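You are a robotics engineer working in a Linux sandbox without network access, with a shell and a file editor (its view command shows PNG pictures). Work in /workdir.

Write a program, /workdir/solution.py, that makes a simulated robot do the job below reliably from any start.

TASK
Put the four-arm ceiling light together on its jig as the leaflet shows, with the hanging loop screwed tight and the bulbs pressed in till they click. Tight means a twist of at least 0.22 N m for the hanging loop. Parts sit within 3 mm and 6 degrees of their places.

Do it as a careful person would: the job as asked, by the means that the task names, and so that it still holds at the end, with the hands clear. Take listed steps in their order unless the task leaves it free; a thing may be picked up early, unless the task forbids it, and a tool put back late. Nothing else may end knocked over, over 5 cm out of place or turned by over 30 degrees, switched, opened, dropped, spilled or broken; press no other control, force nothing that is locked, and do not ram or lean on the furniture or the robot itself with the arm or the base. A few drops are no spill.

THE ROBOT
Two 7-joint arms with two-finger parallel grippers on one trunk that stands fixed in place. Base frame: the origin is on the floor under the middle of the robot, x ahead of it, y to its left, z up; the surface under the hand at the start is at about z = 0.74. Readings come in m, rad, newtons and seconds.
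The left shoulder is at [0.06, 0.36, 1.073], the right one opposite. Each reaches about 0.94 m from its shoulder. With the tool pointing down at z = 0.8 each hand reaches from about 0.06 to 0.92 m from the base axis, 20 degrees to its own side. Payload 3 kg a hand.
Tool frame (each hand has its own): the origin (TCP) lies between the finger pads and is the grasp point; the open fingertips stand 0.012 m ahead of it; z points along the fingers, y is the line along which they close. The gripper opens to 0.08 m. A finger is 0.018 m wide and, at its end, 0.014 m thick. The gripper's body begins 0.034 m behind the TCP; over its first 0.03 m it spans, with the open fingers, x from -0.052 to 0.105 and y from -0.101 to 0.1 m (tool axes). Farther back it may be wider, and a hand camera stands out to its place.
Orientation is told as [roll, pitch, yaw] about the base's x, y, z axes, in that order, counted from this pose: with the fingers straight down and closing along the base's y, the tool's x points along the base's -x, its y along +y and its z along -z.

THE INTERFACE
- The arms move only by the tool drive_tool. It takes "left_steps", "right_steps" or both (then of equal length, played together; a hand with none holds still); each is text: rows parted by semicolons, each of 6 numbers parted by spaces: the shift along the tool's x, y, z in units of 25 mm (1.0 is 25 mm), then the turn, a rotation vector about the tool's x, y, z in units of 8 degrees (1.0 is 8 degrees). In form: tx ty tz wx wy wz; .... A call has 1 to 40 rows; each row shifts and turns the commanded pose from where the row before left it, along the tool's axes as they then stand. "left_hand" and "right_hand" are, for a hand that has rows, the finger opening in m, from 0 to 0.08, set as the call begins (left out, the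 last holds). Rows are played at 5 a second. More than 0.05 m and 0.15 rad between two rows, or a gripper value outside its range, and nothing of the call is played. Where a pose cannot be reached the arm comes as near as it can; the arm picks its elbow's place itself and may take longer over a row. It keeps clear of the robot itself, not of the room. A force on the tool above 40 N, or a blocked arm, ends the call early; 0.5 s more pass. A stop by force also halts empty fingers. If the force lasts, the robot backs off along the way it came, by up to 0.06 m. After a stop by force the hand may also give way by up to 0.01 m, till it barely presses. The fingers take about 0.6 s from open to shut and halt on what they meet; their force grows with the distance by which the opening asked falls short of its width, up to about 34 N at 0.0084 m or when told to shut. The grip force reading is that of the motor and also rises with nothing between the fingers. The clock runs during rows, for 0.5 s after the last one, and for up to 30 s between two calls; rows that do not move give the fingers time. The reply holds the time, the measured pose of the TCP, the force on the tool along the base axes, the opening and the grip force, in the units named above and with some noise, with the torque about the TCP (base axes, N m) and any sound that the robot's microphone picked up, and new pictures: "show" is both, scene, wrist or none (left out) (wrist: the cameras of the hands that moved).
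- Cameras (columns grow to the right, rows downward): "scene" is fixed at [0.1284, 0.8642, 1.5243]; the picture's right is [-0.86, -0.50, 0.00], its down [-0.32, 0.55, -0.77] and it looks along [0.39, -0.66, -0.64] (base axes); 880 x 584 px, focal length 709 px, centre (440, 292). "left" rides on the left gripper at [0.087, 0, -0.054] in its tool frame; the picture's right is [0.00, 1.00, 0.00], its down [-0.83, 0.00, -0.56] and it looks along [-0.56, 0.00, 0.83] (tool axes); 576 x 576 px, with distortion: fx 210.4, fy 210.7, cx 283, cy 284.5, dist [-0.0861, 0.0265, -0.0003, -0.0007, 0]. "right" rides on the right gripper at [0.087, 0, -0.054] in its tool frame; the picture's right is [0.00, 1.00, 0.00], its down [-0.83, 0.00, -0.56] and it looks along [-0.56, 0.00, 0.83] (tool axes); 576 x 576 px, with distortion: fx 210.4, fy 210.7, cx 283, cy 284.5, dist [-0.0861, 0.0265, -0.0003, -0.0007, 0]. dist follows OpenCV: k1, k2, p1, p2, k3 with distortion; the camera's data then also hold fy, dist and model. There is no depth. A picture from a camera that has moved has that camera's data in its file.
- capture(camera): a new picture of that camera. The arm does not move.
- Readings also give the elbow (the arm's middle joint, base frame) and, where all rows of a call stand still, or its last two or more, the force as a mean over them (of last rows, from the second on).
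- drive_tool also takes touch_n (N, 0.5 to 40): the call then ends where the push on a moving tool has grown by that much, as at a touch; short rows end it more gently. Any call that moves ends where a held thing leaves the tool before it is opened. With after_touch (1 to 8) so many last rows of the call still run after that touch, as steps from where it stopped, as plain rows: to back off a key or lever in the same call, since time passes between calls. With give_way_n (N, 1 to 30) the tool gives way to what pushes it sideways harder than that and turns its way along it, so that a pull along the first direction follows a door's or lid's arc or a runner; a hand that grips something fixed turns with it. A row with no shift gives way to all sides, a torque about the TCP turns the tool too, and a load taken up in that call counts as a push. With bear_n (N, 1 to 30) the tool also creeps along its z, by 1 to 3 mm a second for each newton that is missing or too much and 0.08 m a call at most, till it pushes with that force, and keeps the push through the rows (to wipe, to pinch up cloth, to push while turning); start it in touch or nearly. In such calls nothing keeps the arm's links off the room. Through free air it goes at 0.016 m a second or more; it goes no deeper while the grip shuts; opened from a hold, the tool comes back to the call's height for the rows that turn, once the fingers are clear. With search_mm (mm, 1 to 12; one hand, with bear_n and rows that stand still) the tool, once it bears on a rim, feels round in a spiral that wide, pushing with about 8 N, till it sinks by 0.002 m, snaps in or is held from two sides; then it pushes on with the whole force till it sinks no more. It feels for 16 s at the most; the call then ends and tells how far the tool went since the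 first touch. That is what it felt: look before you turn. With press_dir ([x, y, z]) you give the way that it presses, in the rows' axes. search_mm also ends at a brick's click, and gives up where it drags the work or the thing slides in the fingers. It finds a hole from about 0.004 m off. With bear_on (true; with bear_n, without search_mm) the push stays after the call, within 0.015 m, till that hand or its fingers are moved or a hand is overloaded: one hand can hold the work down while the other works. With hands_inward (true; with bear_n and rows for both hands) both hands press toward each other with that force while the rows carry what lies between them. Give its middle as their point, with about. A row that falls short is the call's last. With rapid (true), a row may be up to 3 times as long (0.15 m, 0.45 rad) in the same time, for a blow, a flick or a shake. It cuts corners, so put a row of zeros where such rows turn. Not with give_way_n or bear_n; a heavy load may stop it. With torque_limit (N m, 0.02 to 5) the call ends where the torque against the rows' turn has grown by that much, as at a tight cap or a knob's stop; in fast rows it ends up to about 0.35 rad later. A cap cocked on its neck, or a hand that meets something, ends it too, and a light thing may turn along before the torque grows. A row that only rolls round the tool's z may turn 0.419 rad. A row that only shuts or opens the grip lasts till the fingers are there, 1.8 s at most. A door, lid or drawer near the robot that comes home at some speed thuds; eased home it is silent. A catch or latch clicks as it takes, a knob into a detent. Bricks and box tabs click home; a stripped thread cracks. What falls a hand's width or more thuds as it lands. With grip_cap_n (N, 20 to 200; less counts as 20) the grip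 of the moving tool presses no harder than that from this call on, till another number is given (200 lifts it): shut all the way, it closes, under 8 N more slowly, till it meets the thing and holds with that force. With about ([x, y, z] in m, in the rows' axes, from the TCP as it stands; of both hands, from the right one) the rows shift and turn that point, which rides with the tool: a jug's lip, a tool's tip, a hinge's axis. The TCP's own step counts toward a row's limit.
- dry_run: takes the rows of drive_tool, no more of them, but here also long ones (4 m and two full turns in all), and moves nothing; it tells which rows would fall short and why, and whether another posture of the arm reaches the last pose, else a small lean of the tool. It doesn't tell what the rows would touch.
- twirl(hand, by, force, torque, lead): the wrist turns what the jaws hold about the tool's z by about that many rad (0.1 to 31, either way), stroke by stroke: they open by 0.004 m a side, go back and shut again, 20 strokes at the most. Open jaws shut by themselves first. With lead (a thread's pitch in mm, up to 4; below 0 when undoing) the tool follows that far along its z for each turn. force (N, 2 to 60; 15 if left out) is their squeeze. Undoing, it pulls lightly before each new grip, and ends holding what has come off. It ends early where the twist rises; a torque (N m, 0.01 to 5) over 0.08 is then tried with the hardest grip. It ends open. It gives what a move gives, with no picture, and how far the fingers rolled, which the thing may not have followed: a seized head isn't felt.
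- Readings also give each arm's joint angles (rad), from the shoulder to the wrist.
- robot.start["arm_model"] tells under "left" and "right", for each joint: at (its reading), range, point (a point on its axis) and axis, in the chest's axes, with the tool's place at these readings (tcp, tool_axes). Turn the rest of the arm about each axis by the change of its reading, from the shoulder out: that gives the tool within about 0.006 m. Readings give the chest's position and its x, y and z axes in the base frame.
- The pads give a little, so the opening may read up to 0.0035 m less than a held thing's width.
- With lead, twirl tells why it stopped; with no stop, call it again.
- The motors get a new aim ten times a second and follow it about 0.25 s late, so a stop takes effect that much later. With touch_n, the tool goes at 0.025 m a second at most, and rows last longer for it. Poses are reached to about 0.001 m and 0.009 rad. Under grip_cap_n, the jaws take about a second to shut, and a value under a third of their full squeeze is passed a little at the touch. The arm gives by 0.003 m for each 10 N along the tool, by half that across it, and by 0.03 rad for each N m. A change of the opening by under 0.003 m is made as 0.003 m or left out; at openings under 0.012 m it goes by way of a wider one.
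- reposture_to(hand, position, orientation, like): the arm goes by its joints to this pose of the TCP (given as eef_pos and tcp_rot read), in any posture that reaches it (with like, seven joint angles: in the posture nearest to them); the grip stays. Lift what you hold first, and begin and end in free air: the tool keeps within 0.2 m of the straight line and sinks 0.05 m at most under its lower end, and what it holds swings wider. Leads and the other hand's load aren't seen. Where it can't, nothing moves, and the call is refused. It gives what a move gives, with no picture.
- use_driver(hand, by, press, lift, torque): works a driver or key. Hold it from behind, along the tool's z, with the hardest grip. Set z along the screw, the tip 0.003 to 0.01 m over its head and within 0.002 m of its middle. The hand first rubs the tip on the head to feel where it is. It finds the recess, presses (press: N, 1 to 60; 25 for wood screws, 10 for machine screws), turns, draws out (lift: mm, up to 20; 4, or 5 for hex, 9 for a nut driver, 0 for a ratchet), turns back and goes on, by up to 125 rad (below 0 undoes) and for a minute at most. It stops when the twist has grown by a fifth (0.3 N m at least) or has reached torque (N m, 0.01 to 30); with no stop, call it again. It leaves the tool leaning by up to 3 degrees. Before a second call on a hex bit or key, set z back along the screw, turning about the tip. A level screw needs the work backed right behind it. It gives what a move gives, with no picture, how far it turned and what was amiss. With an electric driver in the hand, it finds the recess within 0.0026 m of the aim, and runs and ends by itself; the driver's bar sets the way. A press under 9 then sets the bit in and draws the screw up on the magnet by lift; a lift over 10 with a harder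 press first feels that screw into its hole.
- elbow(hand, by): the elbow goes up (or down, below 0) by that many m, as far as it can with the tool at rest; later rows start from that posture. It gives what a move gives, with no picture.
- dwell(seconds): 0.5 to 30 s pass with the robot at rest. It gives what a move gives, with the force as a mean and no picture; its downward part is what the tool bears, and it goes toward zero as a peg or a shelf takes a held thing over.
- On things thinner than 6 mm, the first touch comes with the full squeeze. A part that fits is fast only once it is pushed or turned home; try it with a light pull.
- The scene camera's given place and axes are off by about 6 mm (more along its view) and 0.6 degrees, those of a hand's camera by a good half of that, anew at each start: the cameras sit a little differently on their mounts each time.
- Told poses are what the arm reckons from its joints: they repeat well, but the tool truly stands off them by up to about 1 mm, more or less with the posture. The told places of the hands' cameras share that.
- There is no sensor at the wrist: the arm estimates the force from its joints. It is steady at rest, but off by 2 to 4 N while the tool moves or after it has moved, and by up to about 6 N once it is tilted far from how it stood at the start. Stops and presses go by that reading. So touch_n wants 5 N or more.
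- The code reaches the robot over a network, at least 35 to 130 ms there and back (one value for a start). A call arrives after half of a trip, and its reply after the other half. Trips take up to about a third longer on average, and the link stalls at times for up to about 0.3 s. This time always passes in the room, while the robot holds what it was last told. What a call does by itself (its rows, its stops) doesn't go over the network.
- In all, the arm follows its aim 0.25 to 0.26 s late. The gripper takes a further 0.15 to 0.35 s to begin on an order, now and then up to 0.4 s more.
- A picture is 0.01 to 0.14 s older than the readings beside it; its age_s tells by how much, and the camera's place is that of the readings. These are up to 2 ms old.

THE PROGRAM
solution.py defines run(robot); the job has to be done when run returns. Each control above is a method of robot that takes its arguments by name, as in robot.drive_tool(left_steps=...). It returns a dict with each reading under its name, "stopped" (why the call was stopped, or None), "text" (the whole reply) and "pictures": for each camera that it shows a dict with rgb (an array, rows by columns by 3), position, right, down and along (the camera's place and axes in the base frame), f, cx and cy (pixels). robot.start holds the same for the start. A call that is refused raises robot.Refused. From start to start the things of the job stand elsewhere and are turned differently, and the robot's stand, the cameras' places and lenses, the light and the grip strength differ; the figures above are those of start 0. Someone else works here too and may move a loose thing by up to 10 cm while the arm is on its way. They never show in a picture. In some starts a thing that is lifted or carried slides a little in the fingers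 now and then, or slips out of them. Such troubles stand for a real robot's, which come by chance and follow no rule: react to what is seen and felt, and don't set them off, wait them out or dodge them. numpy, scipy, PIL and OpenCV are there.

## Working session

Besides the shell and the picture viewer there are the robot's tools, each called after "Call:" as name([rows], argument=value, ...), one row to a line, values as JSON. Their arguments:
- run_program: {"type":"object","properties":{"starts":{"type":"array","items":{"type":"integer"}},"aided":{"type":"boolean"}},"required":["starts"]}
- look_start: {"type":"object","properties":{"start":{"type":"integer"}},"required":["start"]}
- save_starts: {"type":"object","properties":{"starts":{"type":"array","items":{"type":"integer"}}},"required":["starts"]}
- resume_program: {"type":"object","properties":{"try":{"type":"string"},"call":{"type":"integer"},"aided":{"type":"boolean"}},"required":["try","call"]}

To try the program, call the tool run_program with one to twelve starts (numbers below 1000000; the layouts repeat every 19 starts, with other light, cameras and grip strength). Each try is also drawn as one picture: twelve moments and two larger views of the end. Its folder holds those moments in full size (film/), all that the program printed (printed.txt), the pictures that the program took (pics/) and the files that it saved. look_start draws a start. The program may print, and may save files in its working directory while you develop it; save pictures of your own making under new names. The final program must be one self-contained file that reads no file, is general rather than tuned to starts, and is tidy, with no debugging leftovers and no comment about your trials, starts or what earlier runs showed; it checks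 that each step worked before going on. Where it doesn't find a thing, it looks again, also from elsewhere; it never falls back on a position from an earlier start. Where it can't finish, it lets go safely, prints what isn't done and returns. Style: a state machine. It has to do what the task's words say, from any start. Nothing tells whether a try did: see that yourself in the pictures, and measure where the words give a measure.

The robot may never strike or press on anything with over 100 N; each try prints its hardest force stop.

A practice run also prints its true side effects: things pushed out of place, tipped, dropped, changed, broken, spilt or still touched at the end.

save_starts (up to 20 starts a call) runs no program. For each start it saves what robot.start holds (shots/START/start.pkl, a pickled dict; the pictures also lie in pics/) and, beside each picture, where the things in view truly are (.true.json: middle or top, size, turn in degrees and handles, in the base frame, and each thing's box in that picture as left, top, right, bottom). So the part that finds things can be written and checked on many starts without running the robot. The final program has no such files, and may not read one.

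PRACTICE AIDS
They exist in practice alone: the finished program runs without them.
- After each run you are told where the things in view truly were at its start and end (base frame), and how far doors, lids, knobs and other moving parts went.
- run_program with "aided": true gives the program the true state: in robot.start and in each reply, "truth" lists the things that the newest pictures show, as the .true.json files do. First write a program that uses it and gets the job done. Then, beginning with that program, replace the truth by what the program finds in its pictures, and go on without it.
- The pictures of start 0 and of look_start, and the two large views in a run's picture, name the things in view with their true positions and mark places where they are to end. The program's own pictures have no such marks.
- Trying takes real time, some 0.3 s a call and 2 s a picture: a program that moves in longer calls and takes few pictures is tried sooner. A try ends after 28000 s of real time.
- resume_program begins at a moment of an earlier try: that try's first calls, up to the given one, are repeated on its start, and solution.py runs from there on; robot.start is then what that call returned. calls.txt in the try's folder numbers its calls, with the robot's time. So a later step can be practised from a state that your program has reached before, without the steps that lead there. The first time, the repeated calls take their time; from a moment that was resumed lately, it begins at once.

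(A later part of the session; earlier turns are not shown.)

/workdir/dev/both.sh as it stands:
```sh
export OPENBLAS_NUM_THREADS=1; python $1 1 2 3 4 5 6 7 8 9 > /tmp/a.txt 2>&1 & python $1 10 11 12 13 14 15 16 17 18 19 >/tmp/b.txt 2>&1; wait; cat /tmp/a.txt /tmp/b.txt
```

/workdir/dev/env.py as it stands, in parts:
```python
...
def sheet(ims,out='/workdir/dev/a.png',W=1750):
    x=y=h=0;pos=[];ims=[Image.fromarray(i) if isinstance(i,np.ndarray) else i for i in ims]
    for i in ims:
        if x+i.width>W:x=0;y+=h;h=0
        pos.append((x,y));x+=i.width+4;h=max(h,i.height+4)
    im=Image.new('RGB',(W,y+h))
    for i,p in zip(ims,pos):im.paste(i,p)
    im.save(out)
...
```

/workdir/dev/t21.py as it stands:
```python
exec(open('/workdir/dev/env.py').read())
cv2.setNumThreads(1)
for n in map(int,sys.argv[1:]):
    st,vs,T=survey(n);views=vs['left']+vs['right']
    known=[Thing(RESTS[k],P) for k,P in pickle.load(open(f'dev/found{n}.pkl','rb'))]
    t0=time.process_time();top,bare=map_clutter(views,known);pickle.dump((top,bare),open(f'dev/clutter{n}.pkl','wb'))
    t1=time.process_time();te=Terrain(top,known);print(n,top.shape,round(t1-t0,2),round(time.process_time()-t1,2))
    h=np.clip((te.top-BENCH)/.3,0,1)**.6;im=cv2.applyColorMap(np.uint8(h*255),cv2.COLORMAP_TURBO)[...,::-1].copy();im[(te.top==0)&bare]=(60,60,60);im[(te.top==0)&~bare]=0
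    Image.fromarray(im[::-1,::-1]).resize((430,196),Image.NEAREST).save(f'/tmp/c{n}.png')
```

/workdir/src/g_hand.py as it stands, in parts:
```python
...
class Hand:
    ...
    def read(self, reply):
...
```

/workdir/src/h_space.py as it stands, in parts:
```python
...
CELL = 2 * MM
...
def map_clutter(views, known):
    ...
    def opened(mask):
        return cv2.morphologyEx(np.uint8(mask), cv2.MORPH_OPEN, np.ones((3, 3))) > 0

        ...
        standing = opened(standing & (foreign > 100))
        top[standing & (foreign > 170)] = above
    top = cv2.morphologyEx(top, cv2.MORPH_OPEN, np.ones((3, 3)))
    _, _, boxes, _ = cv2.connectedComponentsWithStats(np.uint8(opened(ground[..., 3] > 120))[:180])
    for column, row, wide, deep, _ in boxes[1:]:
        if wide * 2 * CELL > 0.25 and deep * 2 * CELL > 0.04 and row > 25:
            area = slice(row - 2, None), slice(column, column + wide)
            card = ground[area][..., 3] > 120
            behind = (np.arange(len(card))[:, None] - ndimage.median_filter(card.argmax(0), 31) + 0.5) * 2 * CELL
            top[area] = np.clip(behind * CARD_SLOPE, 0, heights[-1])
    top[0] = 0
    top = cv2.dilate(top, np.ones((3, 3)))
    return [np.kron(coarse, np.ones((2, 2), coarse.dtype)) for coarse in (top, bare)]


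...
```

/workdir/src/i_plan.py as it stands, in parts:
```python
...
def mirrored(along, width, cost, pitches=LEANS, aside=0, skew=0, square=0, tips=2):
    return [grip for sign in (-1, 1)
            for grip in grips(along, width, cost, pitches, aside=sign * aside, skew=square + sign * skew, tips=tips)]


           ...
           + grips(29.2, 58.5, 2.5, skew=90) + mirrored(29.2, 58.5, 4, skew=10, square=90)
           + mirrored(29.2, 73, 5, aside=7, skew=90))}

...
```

View /workdir/dev/a.png

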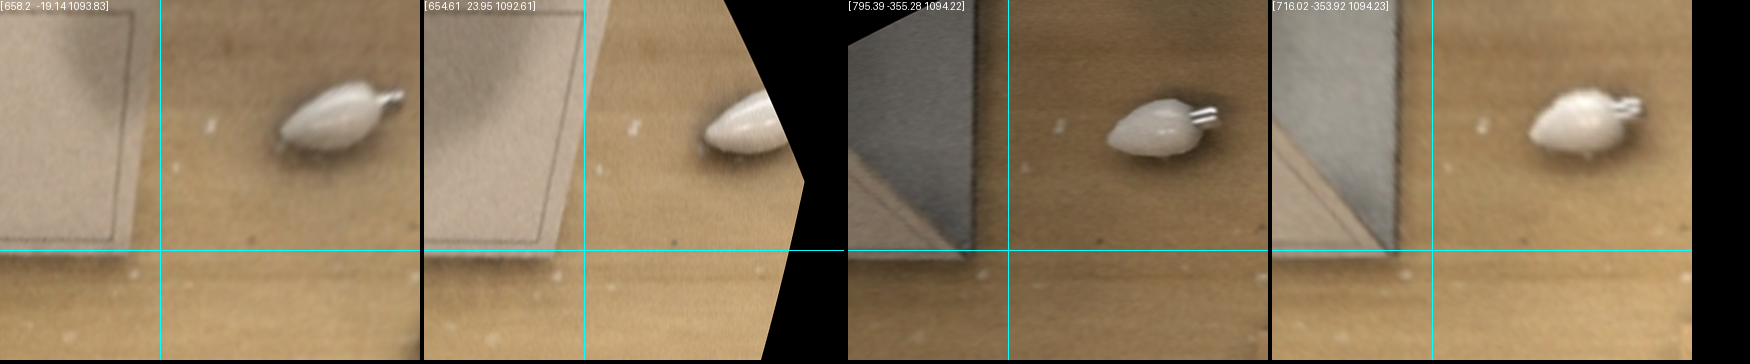

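```bash
cd /workdir; python - <<'E'
s=open('/workdir/src/h_space.py').read()
s=s.replace("""            behind = (np.arange(len(card))[:, None] - ndimage.median_filter(card.argmax(0), 31) + 0.5) * 2 * CELL
""","""            foot = ndimage.grey_opening(np.pad(opened(card).argmax(0), 20, constant_values=len(card)), 21)[20:-20]
            behind = (np.arange(len(card))[:, None] - foot + 0.5) * 2 * CELL
""")
open('/workdir/src/h_space.py','w').write(s)
s=open('/workdir/src/i_plan.py').read()
s=s.replace("+ mirrored(29.2, 73, 5, aside=7, skew=90))}","+ mirrored(29.2, 73, 5, aside=7, square=90) + mirrored(29.2, 73, 5, aside=7, skew=10, square=90)\n           + mirrored(29.2, 73, 5, aside=7, skew=-10, square=90))}")
open('/workdir/src/i_plan.py','w').write(s)
E
bash dev/both.sh dev/t21.py > /dev/null; python - <<'E'
exec(open('/workdir/dev/env.py').read())
sheet([Image.open(f'/tmp/c{n}.png') for n in range(1,20)])
E
bash dev/both.sh dev/t23.py | sed -E 's/ (arm|lumn|loop|dish|tube|bulb)( |$)/ /g; s/ (arm|lumn|loop|dish|tube|bulb)( |$)/ /g'
```

```text
1 cpu 14 24 arm> dish> dish> tube> arm dish tube bulb bulb> bulb>:r45a28k-25:4.2 
2 cpu 13 23 dish>:l0a0s26t10:5.2 tube> arm dish tube bulb>:r0a3:3.2 bulb>:r35a28k25:3.2 bulb>:r35a29k100s7g4:9.2 
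3 cpu 11 24 dish> tube> tube> tube> arm loop> dish tube bulb:r35a29:3.0 bulb> 
4 cpu 8 21 loop>:l45a24k90t1g3:8.9 dish> arm dish tube bulb bulb> 
5 cpu 11 23 dish> tube> arm dish tube bulb> bulb> bulb>:r0a28k-25:3.5 
6 cpu 8 21 loop>:l-20a4t10:14.1 bulb> arm dish tube bulb bulb> 
7 cpu 13 23 dish>:r12a0s26t10:4.7 tube> arm dish tube bulb> bulb> bulb> 
8 cpu 15 26 dish>:r12a0s-26t10:4.1 tube> tube> arm loop> dish tube bulb> bulb> bulb> bulb>:r-20a29g3:5.0 
9 cpu 8 22 bulb>:l0a28k-25:3.2 tube> tube> arm loop> dish tube bulb 
10 cpu 16 23 dish> bulb>:r0a29k90:4.7 tube> arm dish dish>:r45a17:4.4 tube bulb bulb> 
11 cpu 12 24 dish> dish>:r20a17g3:4.1 loop>:l-20a4k-25t10:6.8 arm dish tube bulb> bulb> bulb>:r20a29k90:4.5 
12 cpu 10 23 dish>:l0a17:3.6 tube> arm loop> dish dish> tube bulb:r45a29:3.0 bulb> 
13 cpu 15 26 arm> bulb> tube> arm loop> dish tube> tube> dish:r35a17:12.0 tube bulb> bulb>:r20a29k90:3.7 
14 cpu 18 26 loop>:l0a32t1g3:6.2 bulb> bulb> tube> tube>:r-20a47:3.4 tube> arm loop> dish tube bulb bulb>:r0a29k100:6.3 
15 cpu 9 22 dish>:l0a0s26t10:5.2 dish> bulb>:l35a29k100:7.6 arm dish tube bulb bulb>:r-20a29:3.3 
16 cpu 8 22 dish> bulb> tube> arm dish tube bulb bulb>:r20a3:3.8 
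17 cpu 11 22 arm> dish dish:r45a17:3.2 tube:r45a34:3.8 bulb> bulb> bulb> 
18 cpu 8 20 arm dish dish:r45a17:3.3 tube bulb>:r20a28k25:3.1 bulb>:r20a28k-25:3.2 
19 cpu 10 23 bulb> arm> dish tube bulb bulb>:r0a28k25:3.0 bulb>:r0a29k90:3.6 bulb>:r45a28k-25:5.8 
```

View /workdir/dev/a.png

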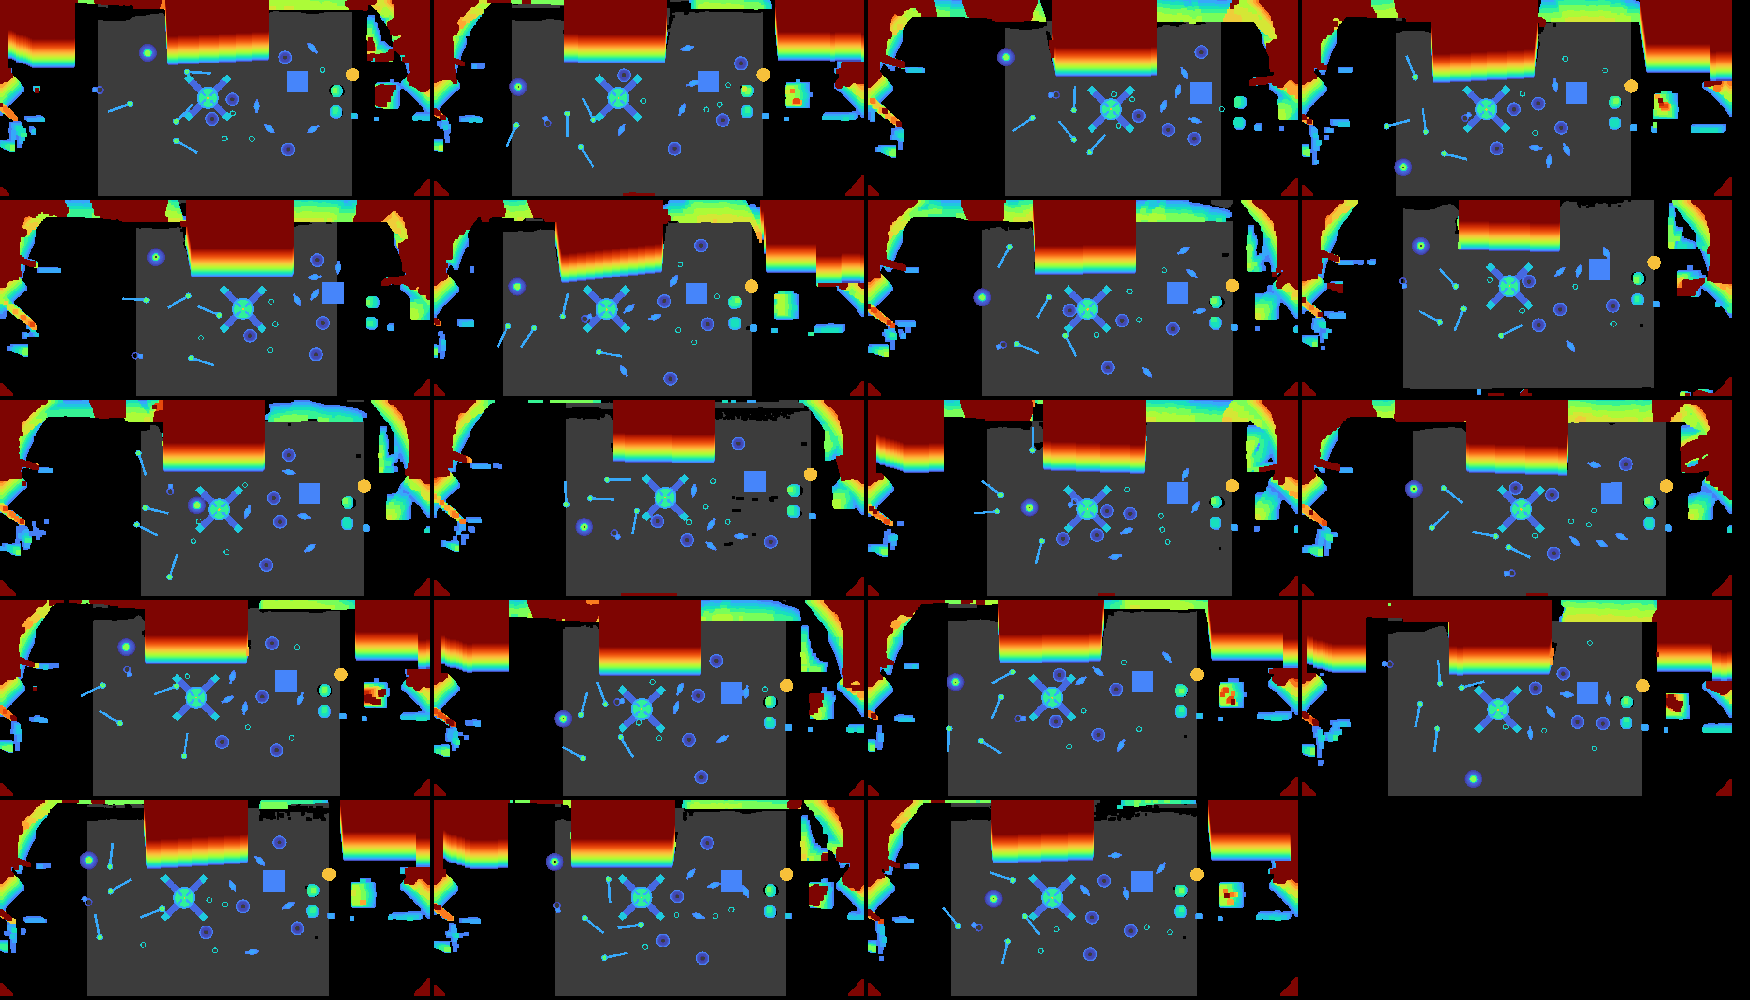

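```bash
cd /workdir; for k in 5 6 7 9 10; do echo "#### x$k"; cat dev/x$k.py; done; tail -n 12 runs/016_start0/printed.txt | cut -c1-330; tail -n 8 runs/02[12]_start0/printed.txt | cut -c1-330
```

```text
#### x5
def run(robot):
    L,R=setup(robot,'012_start0');J=SAVED['J'];G=SAVED['l_G1'];goal=shifted(J,Z*ROD_TIP)
    T=spun(goal,G,-45);L.drive([shifted(T,Z*.004)],rest=1);say(L,'hover')
    for z in (0,-2,-4,-6,-9):
        L.drive([shifted(T,Z*z*MM)],stride=.002,touch_n=6,rest=1);say(L,f'z{z} {(L.tool-T)[:3,3]*1e3}')
        if L.stopped:break
    v=keep('l_on',L.look());G=inhand(LOOP,G,[v],2);P=L.tool@G;print('loop at',P[:3,3]*1e3-goal[:3,3]*1e3,P[:3,2])
    L.drive([],rest=2,opening=.045);say(L,'open');keep('l_free',L.look())
    L.drive([L.aim@pose(-Z*.04)],stride=.01);v=keep('l_back',L.look())
    c=apply(P,LOOP.middle)
    P,s=measure(LOOP,P,[v],shifts(X*MM,Y*MM,Z*MM)+turns(P[:3,3],X*3*DEG,Y*3*DEG,Z*5*DEG));print('loop at',P[:3,3]*1e3-goal[:3,3]*1e3,P[:3,2],s,heading(P[:3,0])/DEG)
    keep('l_P',P);T=pose(np.r_[goal[:2,3],P[2,3]+.0317],tool_rotation(-45*DEG))
    up(L,50);glide(L,shifted(T,Z*.05),opening=.05);keep('l_top',L.look());L.drive([T],stride=.01,rest=1);say(L,'at ring')
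    L.drive([],rest=1,opening=0);say(L,'shut');keep('l_shut',L.look())
#### x6
def spin(h,by,down=0,**k):
    n=max(1,math.ceil(abs(by)/1.6));return h.drive([h.aim@pose(Z*down*s,turn(Z*by*s)) for s in np.arange(1,n+1)/n],**k)
def run(robot):
    L,R=setup(robot,'013_start0')
    def z():return round(R.tool[2,3]*1e3,1)
    for name,kw in(('plain',lambda k:{}),('grip',lambda k:dict(opening=.03+.03*(k%2))),('tq',lambda k:dict(torque_limit=2)),('touch',lambda k:dict(touch_n=20))):
        o=[z()]
        for k in range(7):up(R,-.5,**kw(k));o.append(z())
        print(name,*o)
    o=[z()]
    for k in range(4):spin(R,.5*(-1)**k,.0008,swing=.03);o.append(z())
    print('roll',*o)
    L.drive([pose([.7001,.130,.935],tool_rotation(45*DEG))],stride=.01)
    for k in range(12):
        L.drive([],rest=1,opening=0);w=L.width;t0=L.torque[2];end=L.aim@pose(rotation=turn(Z*math.pi));q0=L.angles[6]
        for j in range(4):
            left=math.pi-abs(L.angles[6]-q0)
            ok=spin(L,left,0,swing=.2,torque_limit=.28);print(k,round(w*1e3,1),round(L.width*1e3,1),t0,L.torque[2],L.force,round(L.tool[2,3]*1e3,1),L.angles[6],(L.stopped or '')[:18])
            if ok or abs(L.torque[2])>.17:break
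        if not ok:break
        L.drive([end],rest=1,opening=.046);spin(L,-math.pi,swing=.4)
    L.drive([],rest=3);say(L,'stop');keep('t0',L.look())
    for k in range(14):
        spin(L,.04,swing=.02,rest=2);print(round(math.degrees(L.reply['left_tcp_rot'][2]),1),L.torque[2],round(L.width*1e3,1),L.reply['left_gripper_force'],*[l for l in L.reply['text'].split('\n') if 'sound' in l or 'hear' in l],end='; ')
        if abs(L.torque[2])>.7:break
    keep('t1',L.look());L.drive([],rest=3,opening=.046);say(L,'open');keep('t2',L.look());up(L,50)
#### x7
def put(h,shape,G,A,height,entry,yaw,tag,off,others=()):
    up(h,100);T=spun(shifted(A,Z*height),G,yaw);glide(h,shifted(T,Z*(entry+.03)));h.drive([shifted(T,Z*(entry+.006))])
    v=keep(tag+'_al',h.look());A=keep(tag+'_A',seek(ARM,A,[v],1,0,0,[(shape,v.tool@G)]+list(others)));G=keep(tag+'_G1',inhand(shape,G,[v]))
    T=shifted(spun(shifted(A,Z*height),G,yaw),X*off*MM);h.drive([shifted(T,Z*(entry+.004))],rest=1)
    ok=h.drive([shifted(T,-Z*.004)],stride=.003,rest=2,touch_n=6);say(h,f'down {(h.tool-T)[:3,3]*1e3}');return T
def run(robot):
    L,R=setup(robot,'012_start0');A=SAVED['J']@pose(Y*SOCKET_RADIUS+Z*POST_TOP,turn(Z*90*DEG))
    G=pick(L,DISH,pose([.458,-.032,BENCH]),pose(Z*.017,tool_rotation(0)),.08,'d')
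    T=put(L,DISH,G,A,CUP_TOP,.046,-45,'d',1.0);L.drive([],rest=1,opening=.075);up(L,70);D=seek(DISH,shifted(A,Z*CUP_TOP),[keep('d_done',L.look())],1,0,1.5,[(ARM,A)])
    G=pick(L,TUBE,pose([.565,.112,BENCH]),pose(Z*.033,tool_rotation(-45*DEG)),.042,'t')
    T=put(L,TUBE,G,A,CUP_TOP+.004,.042,-45,'t',1.5,[(DISH,D)]);L.drive([],rest=1,opening=.04);up(L,50);U=seek(TUBE,shifted(A,Z*.033),[keep('t_done',L.look())],1,0,1.5,[(ARM,A)])
    P=lying(BULB,.731,-.009,43,94)
    G=pick(L,BULB,P,inverse(P)@pose(apply(P,Z*.026)+Z*.002,tool_rotation(43*DEG)),.04,'r',8)
    P=lying(BULB,.50,-.08,100,94);T=pose(np.r_[.5,-.08,.7555],tool_rotation(100*DEG));up(L,60);glide(L,shifted(T,Z*.06));L.drive([shifted(T,Z*.006)],stride=.015);L.drive([T],stride=.003,rest=1);P=L.tool@G;L.drive([],rest=1,opening=.04);up(L,50)
    P=pose(np.r_[P[:2,3],lying(BULB,0,0,0,94)[2,3]],P[:3,:3])
    G=pick(L,BULB,P,inverse(P)@pose(apply(P,Z*.025)+Z*.004,tool_rotation(100*DEG,45*DEG)),.04,'b',8)
    up(L,100);T=spun(shifted(A,Z*SOCKET_TOP),G,-60);glide(L,shifted(T,Z*.05));L.drive([shifted(T,Z*.005)]);keep('b_al',L.look());keep('A',A);keep('U',U);keep('D',D)
#### x9
def run(robot):
    L,R=setup(robot,'020_start0');A=SAVED['A'];G=SAVED['b_G1']
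    v=keep('al',L.look());A=seek(ARM,A,[v],.7,0,.5,[(BULB,v.tool@G)]);U=seek(TUBE,shifted(A,Z*.033),[v],.7,0,.5);keep('A',A)
    T=spun(shifted(A,Z*SOCKET_TOP),G,-40);L.drive([shifted(T,Z*.003)],rest=2);say(L,'hover')
    for z in (-1,-3,-5,-7,-9,-11,-13,-15,-17):
        L.drive([shifted(T,Z*z*MM)],stride=.002,rest=2);say(L,f'z{z} {(L.tool-T)[:3,3]*1e3}')
        if L.stopped or L.force[2]>22:break
    v=keep('in',L.look());G=inhand(BULB,G,[v]);print((L.tool@G-A)[:3,3]*1e3)
    L.drive([L.tool],rest=1);L.drive([],rest=2,opening=.045);L.drive([L.aim@pose(-Z*.03)],stride=.01);v=keep('back',L.look())
    B=keep('B',seek(BULB,shifted(A,Z*.065),[v],.5,0,2));print((B-A)[:3,3]*1e3)
#### x10
def run(robot):
    L,R=setup(robot,'020_start0');A=SAVED['A'];G=SAVED['b_G1']
    A=shifted(A,np.array([.62065,.2120,A[2,3]])-A[:3,3])
    T=spun(shifted(A,Z*SOCKET_TOP),G,-40);L.drive([shifted(T,Z*.003)],rest=2);say(L,'hover')
    for z in (-9,-13,-17,-19,-21,-23,-25,-27,-29,-31):
        L.drive([shifted(T,Z*z*MM)],stride=.002,rest=2);say(L,f'z{z} {(L.tool-T)[:3,3]*1e3}')
        if L.stopped or L.force[2]>32:break
    print(L.reply['text']);print(L.reply.keys())
    v=keep('in',L.look());G=inhand(BULB,G,[v]);print((L.tool@G-A)[:3,3]*1e3)
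    L.drive([L.tool],rest=1);L.drive([],rest=2,opening=.045);L.drive([L.aim@pose(-Z*.03)],stride=.01);v=keep('back',L.look())
    B=keep('B',seek(BULB,shifted(A,Z*.062),[v],.5,0,2));print((B-A)[:3,3]*1e3)
    L.drive([L.aim@pose(-Z*.03)],stride=.01);v=keep('back2',L.look())
2 5.1 5.1 -0.09 0.06 [-3.5  1.6  0.8] 940.0 -2.086 
3 5.1 5.1 0.06 0.01 [-2.1 -2.4  2.1] 940.3 -2.1 
4 5.1 5.1 0.02 0.02 [-2.2  0.  -0.2] 939.7 -2.094 
5 5.1 5.1 0.01 0.01 [-4.4 -1.1  0.8] 940.2 -2.107 
6 5.1 5.1 -0.13 -0.16 [-4.1 -1.6  0.8] 939.6 -2.086 
7 5.1 4.8 -0.07 0.06 [-3.7 -1.9  0.4] 939.8 -2.098 
8 4.8 4.8 0.04 0.0 [-3.5 -1.4  0.6] 939.8 -2.098 
9 4.8 4.8 -0.08 -0.07 [-4.3 -1.2 -0.5] 939.6 -2.091 
10 4.8 4.8 -0.1 0.0 [-3.4 -1.6  1.8] 939.6 -2.084 
11 4.8 4.8 0.01 -0.15 [-4.5 -2.3 -0.4] 939.5 -2.1 
stop t 355.3 [700.2 130.2 940.2] [-0.3  0.2 45.1] F [-0.63 -0.02  0.94] T [-0.07 -0.01  0.05] w 45.9 0.2 err [0.2  0.05 7.4 ] [ 0.08 -0.08 -0.1 ] ['stops so far: 1, the hardest at 40 N']
42.8 0.06 45.9 0.0 []; 40.4 0.01 45.9 0.1 []; 38.0 0.0 45.9 0.1 []; 35.8 0.07 45.9 0.0 []; 33.4 0.02 45.9 0.0 []; 31.2 0.04 45.9 0.0 []; 29.0 0.04 45.9 0.1 []; 26.7 0.03 45.9 0.0 []; 24.4 0.11 45.9 0.1 []; 22.1 0.04 45.9 0.0 []; 19.8 0.05 45.9 0.0 []; 17.5 0.02 45.9 0.0 []; 15.2 0.03 45.9 0.1 []; 12.9 0.0 45.9 0.0 []; open t 378
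==> runs/021_start0/printed.txt <==
z-11 [ 0.34 -0.16 -9.88] t 493.6 [617.5 214.4 865.8] [  1.5 -48.1 -41.1] F [0.3  0.01 2.85] T [-0.25  0.09  0.13] w 23.1 34.5 err [ 0.34 -0.16  1.12] [-0.12 -0.11  0.02] 
z-13 [  0.24   0.04 -10.08] t 494.8 [617.4 214.6 865.6] [  1.5 -48.3 -41.1] F [ 0.11 -0.53  6.54] T [-0.3   0.09  0.12] w 23.1 34.2 err [0.24 0.04 2.92] [-0.27 -0.28 -0.03] 
z-15 [  0.64   0.24 -10.98] t 496.0 [617.8 214.8 864.7] [  1.6 -48.4 -41.2] F [-0.11 -0.78  9.58] T [-0.23  0.06  0.12] w 23.1 33.8 err [0.64 0.24 4.02] [-0.29 -0.42 -0.  ] 
z-17 [ -0.06   0.24 -11.48] t 497.2 [617.1 214.8 864.2] [  1.7 -48.5 -41.3] F [-0.03  0.09 11.98] T [-0.22  0.09  0.12] w 23.1 33.9 err [-0.06  0.24  5.52] [-0.31 -0.56 -0.03] 
  inhand [15.12 -0.07 19.53] moved [-0.76 -0.02 -0.58] [-0.07 -0.06  0.  ] sup 0.24
[ 0.22  0.03 64.53]
  seek [621.4  213.04 841.58] yaw 134.97 moved [0.71 0.94 1.17] sup 0.47
[ 0.71  0.94 66.17]

==> runs/022_start0/printed.txt <==
chest position: [-0.0008, -0.0002, 1.0731]
chest axes: [[1.0, 0.0, 0.0008], [0.0, 1.0, 0.0002], [-0.0008, -0.0002, 1.0]]
stops so far: 1, the hardest at 40 N
dict_keys(['stopped', 'text', 'time', 'left_eef_pos', 'left_tcp_rot', 'left_wrist_force', 'left_mean force', 'left_torque', 'left_width', 'left_gripper_force', 'left_joint angles', 'left_elbow', 'right_eef_pos', 'right_tcp_rot', 'right_wrist_force', 'right_mean force', 'right_torque', 'right_width', 'right_gripper_force', 'right
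  inhand [15.95 -0.91 20.87] moved [ 0.07 -0.86  0.76] [-0.03  0.5  -0.  ] sup 0.26
[ 1.19 -1.25 63.43]
  seek [620.62 211.95 838.59] yaw 134.97 moved [-0.03 -0.05  2.04] sup 0.31
[-0.03 -0.05 64.04]
```

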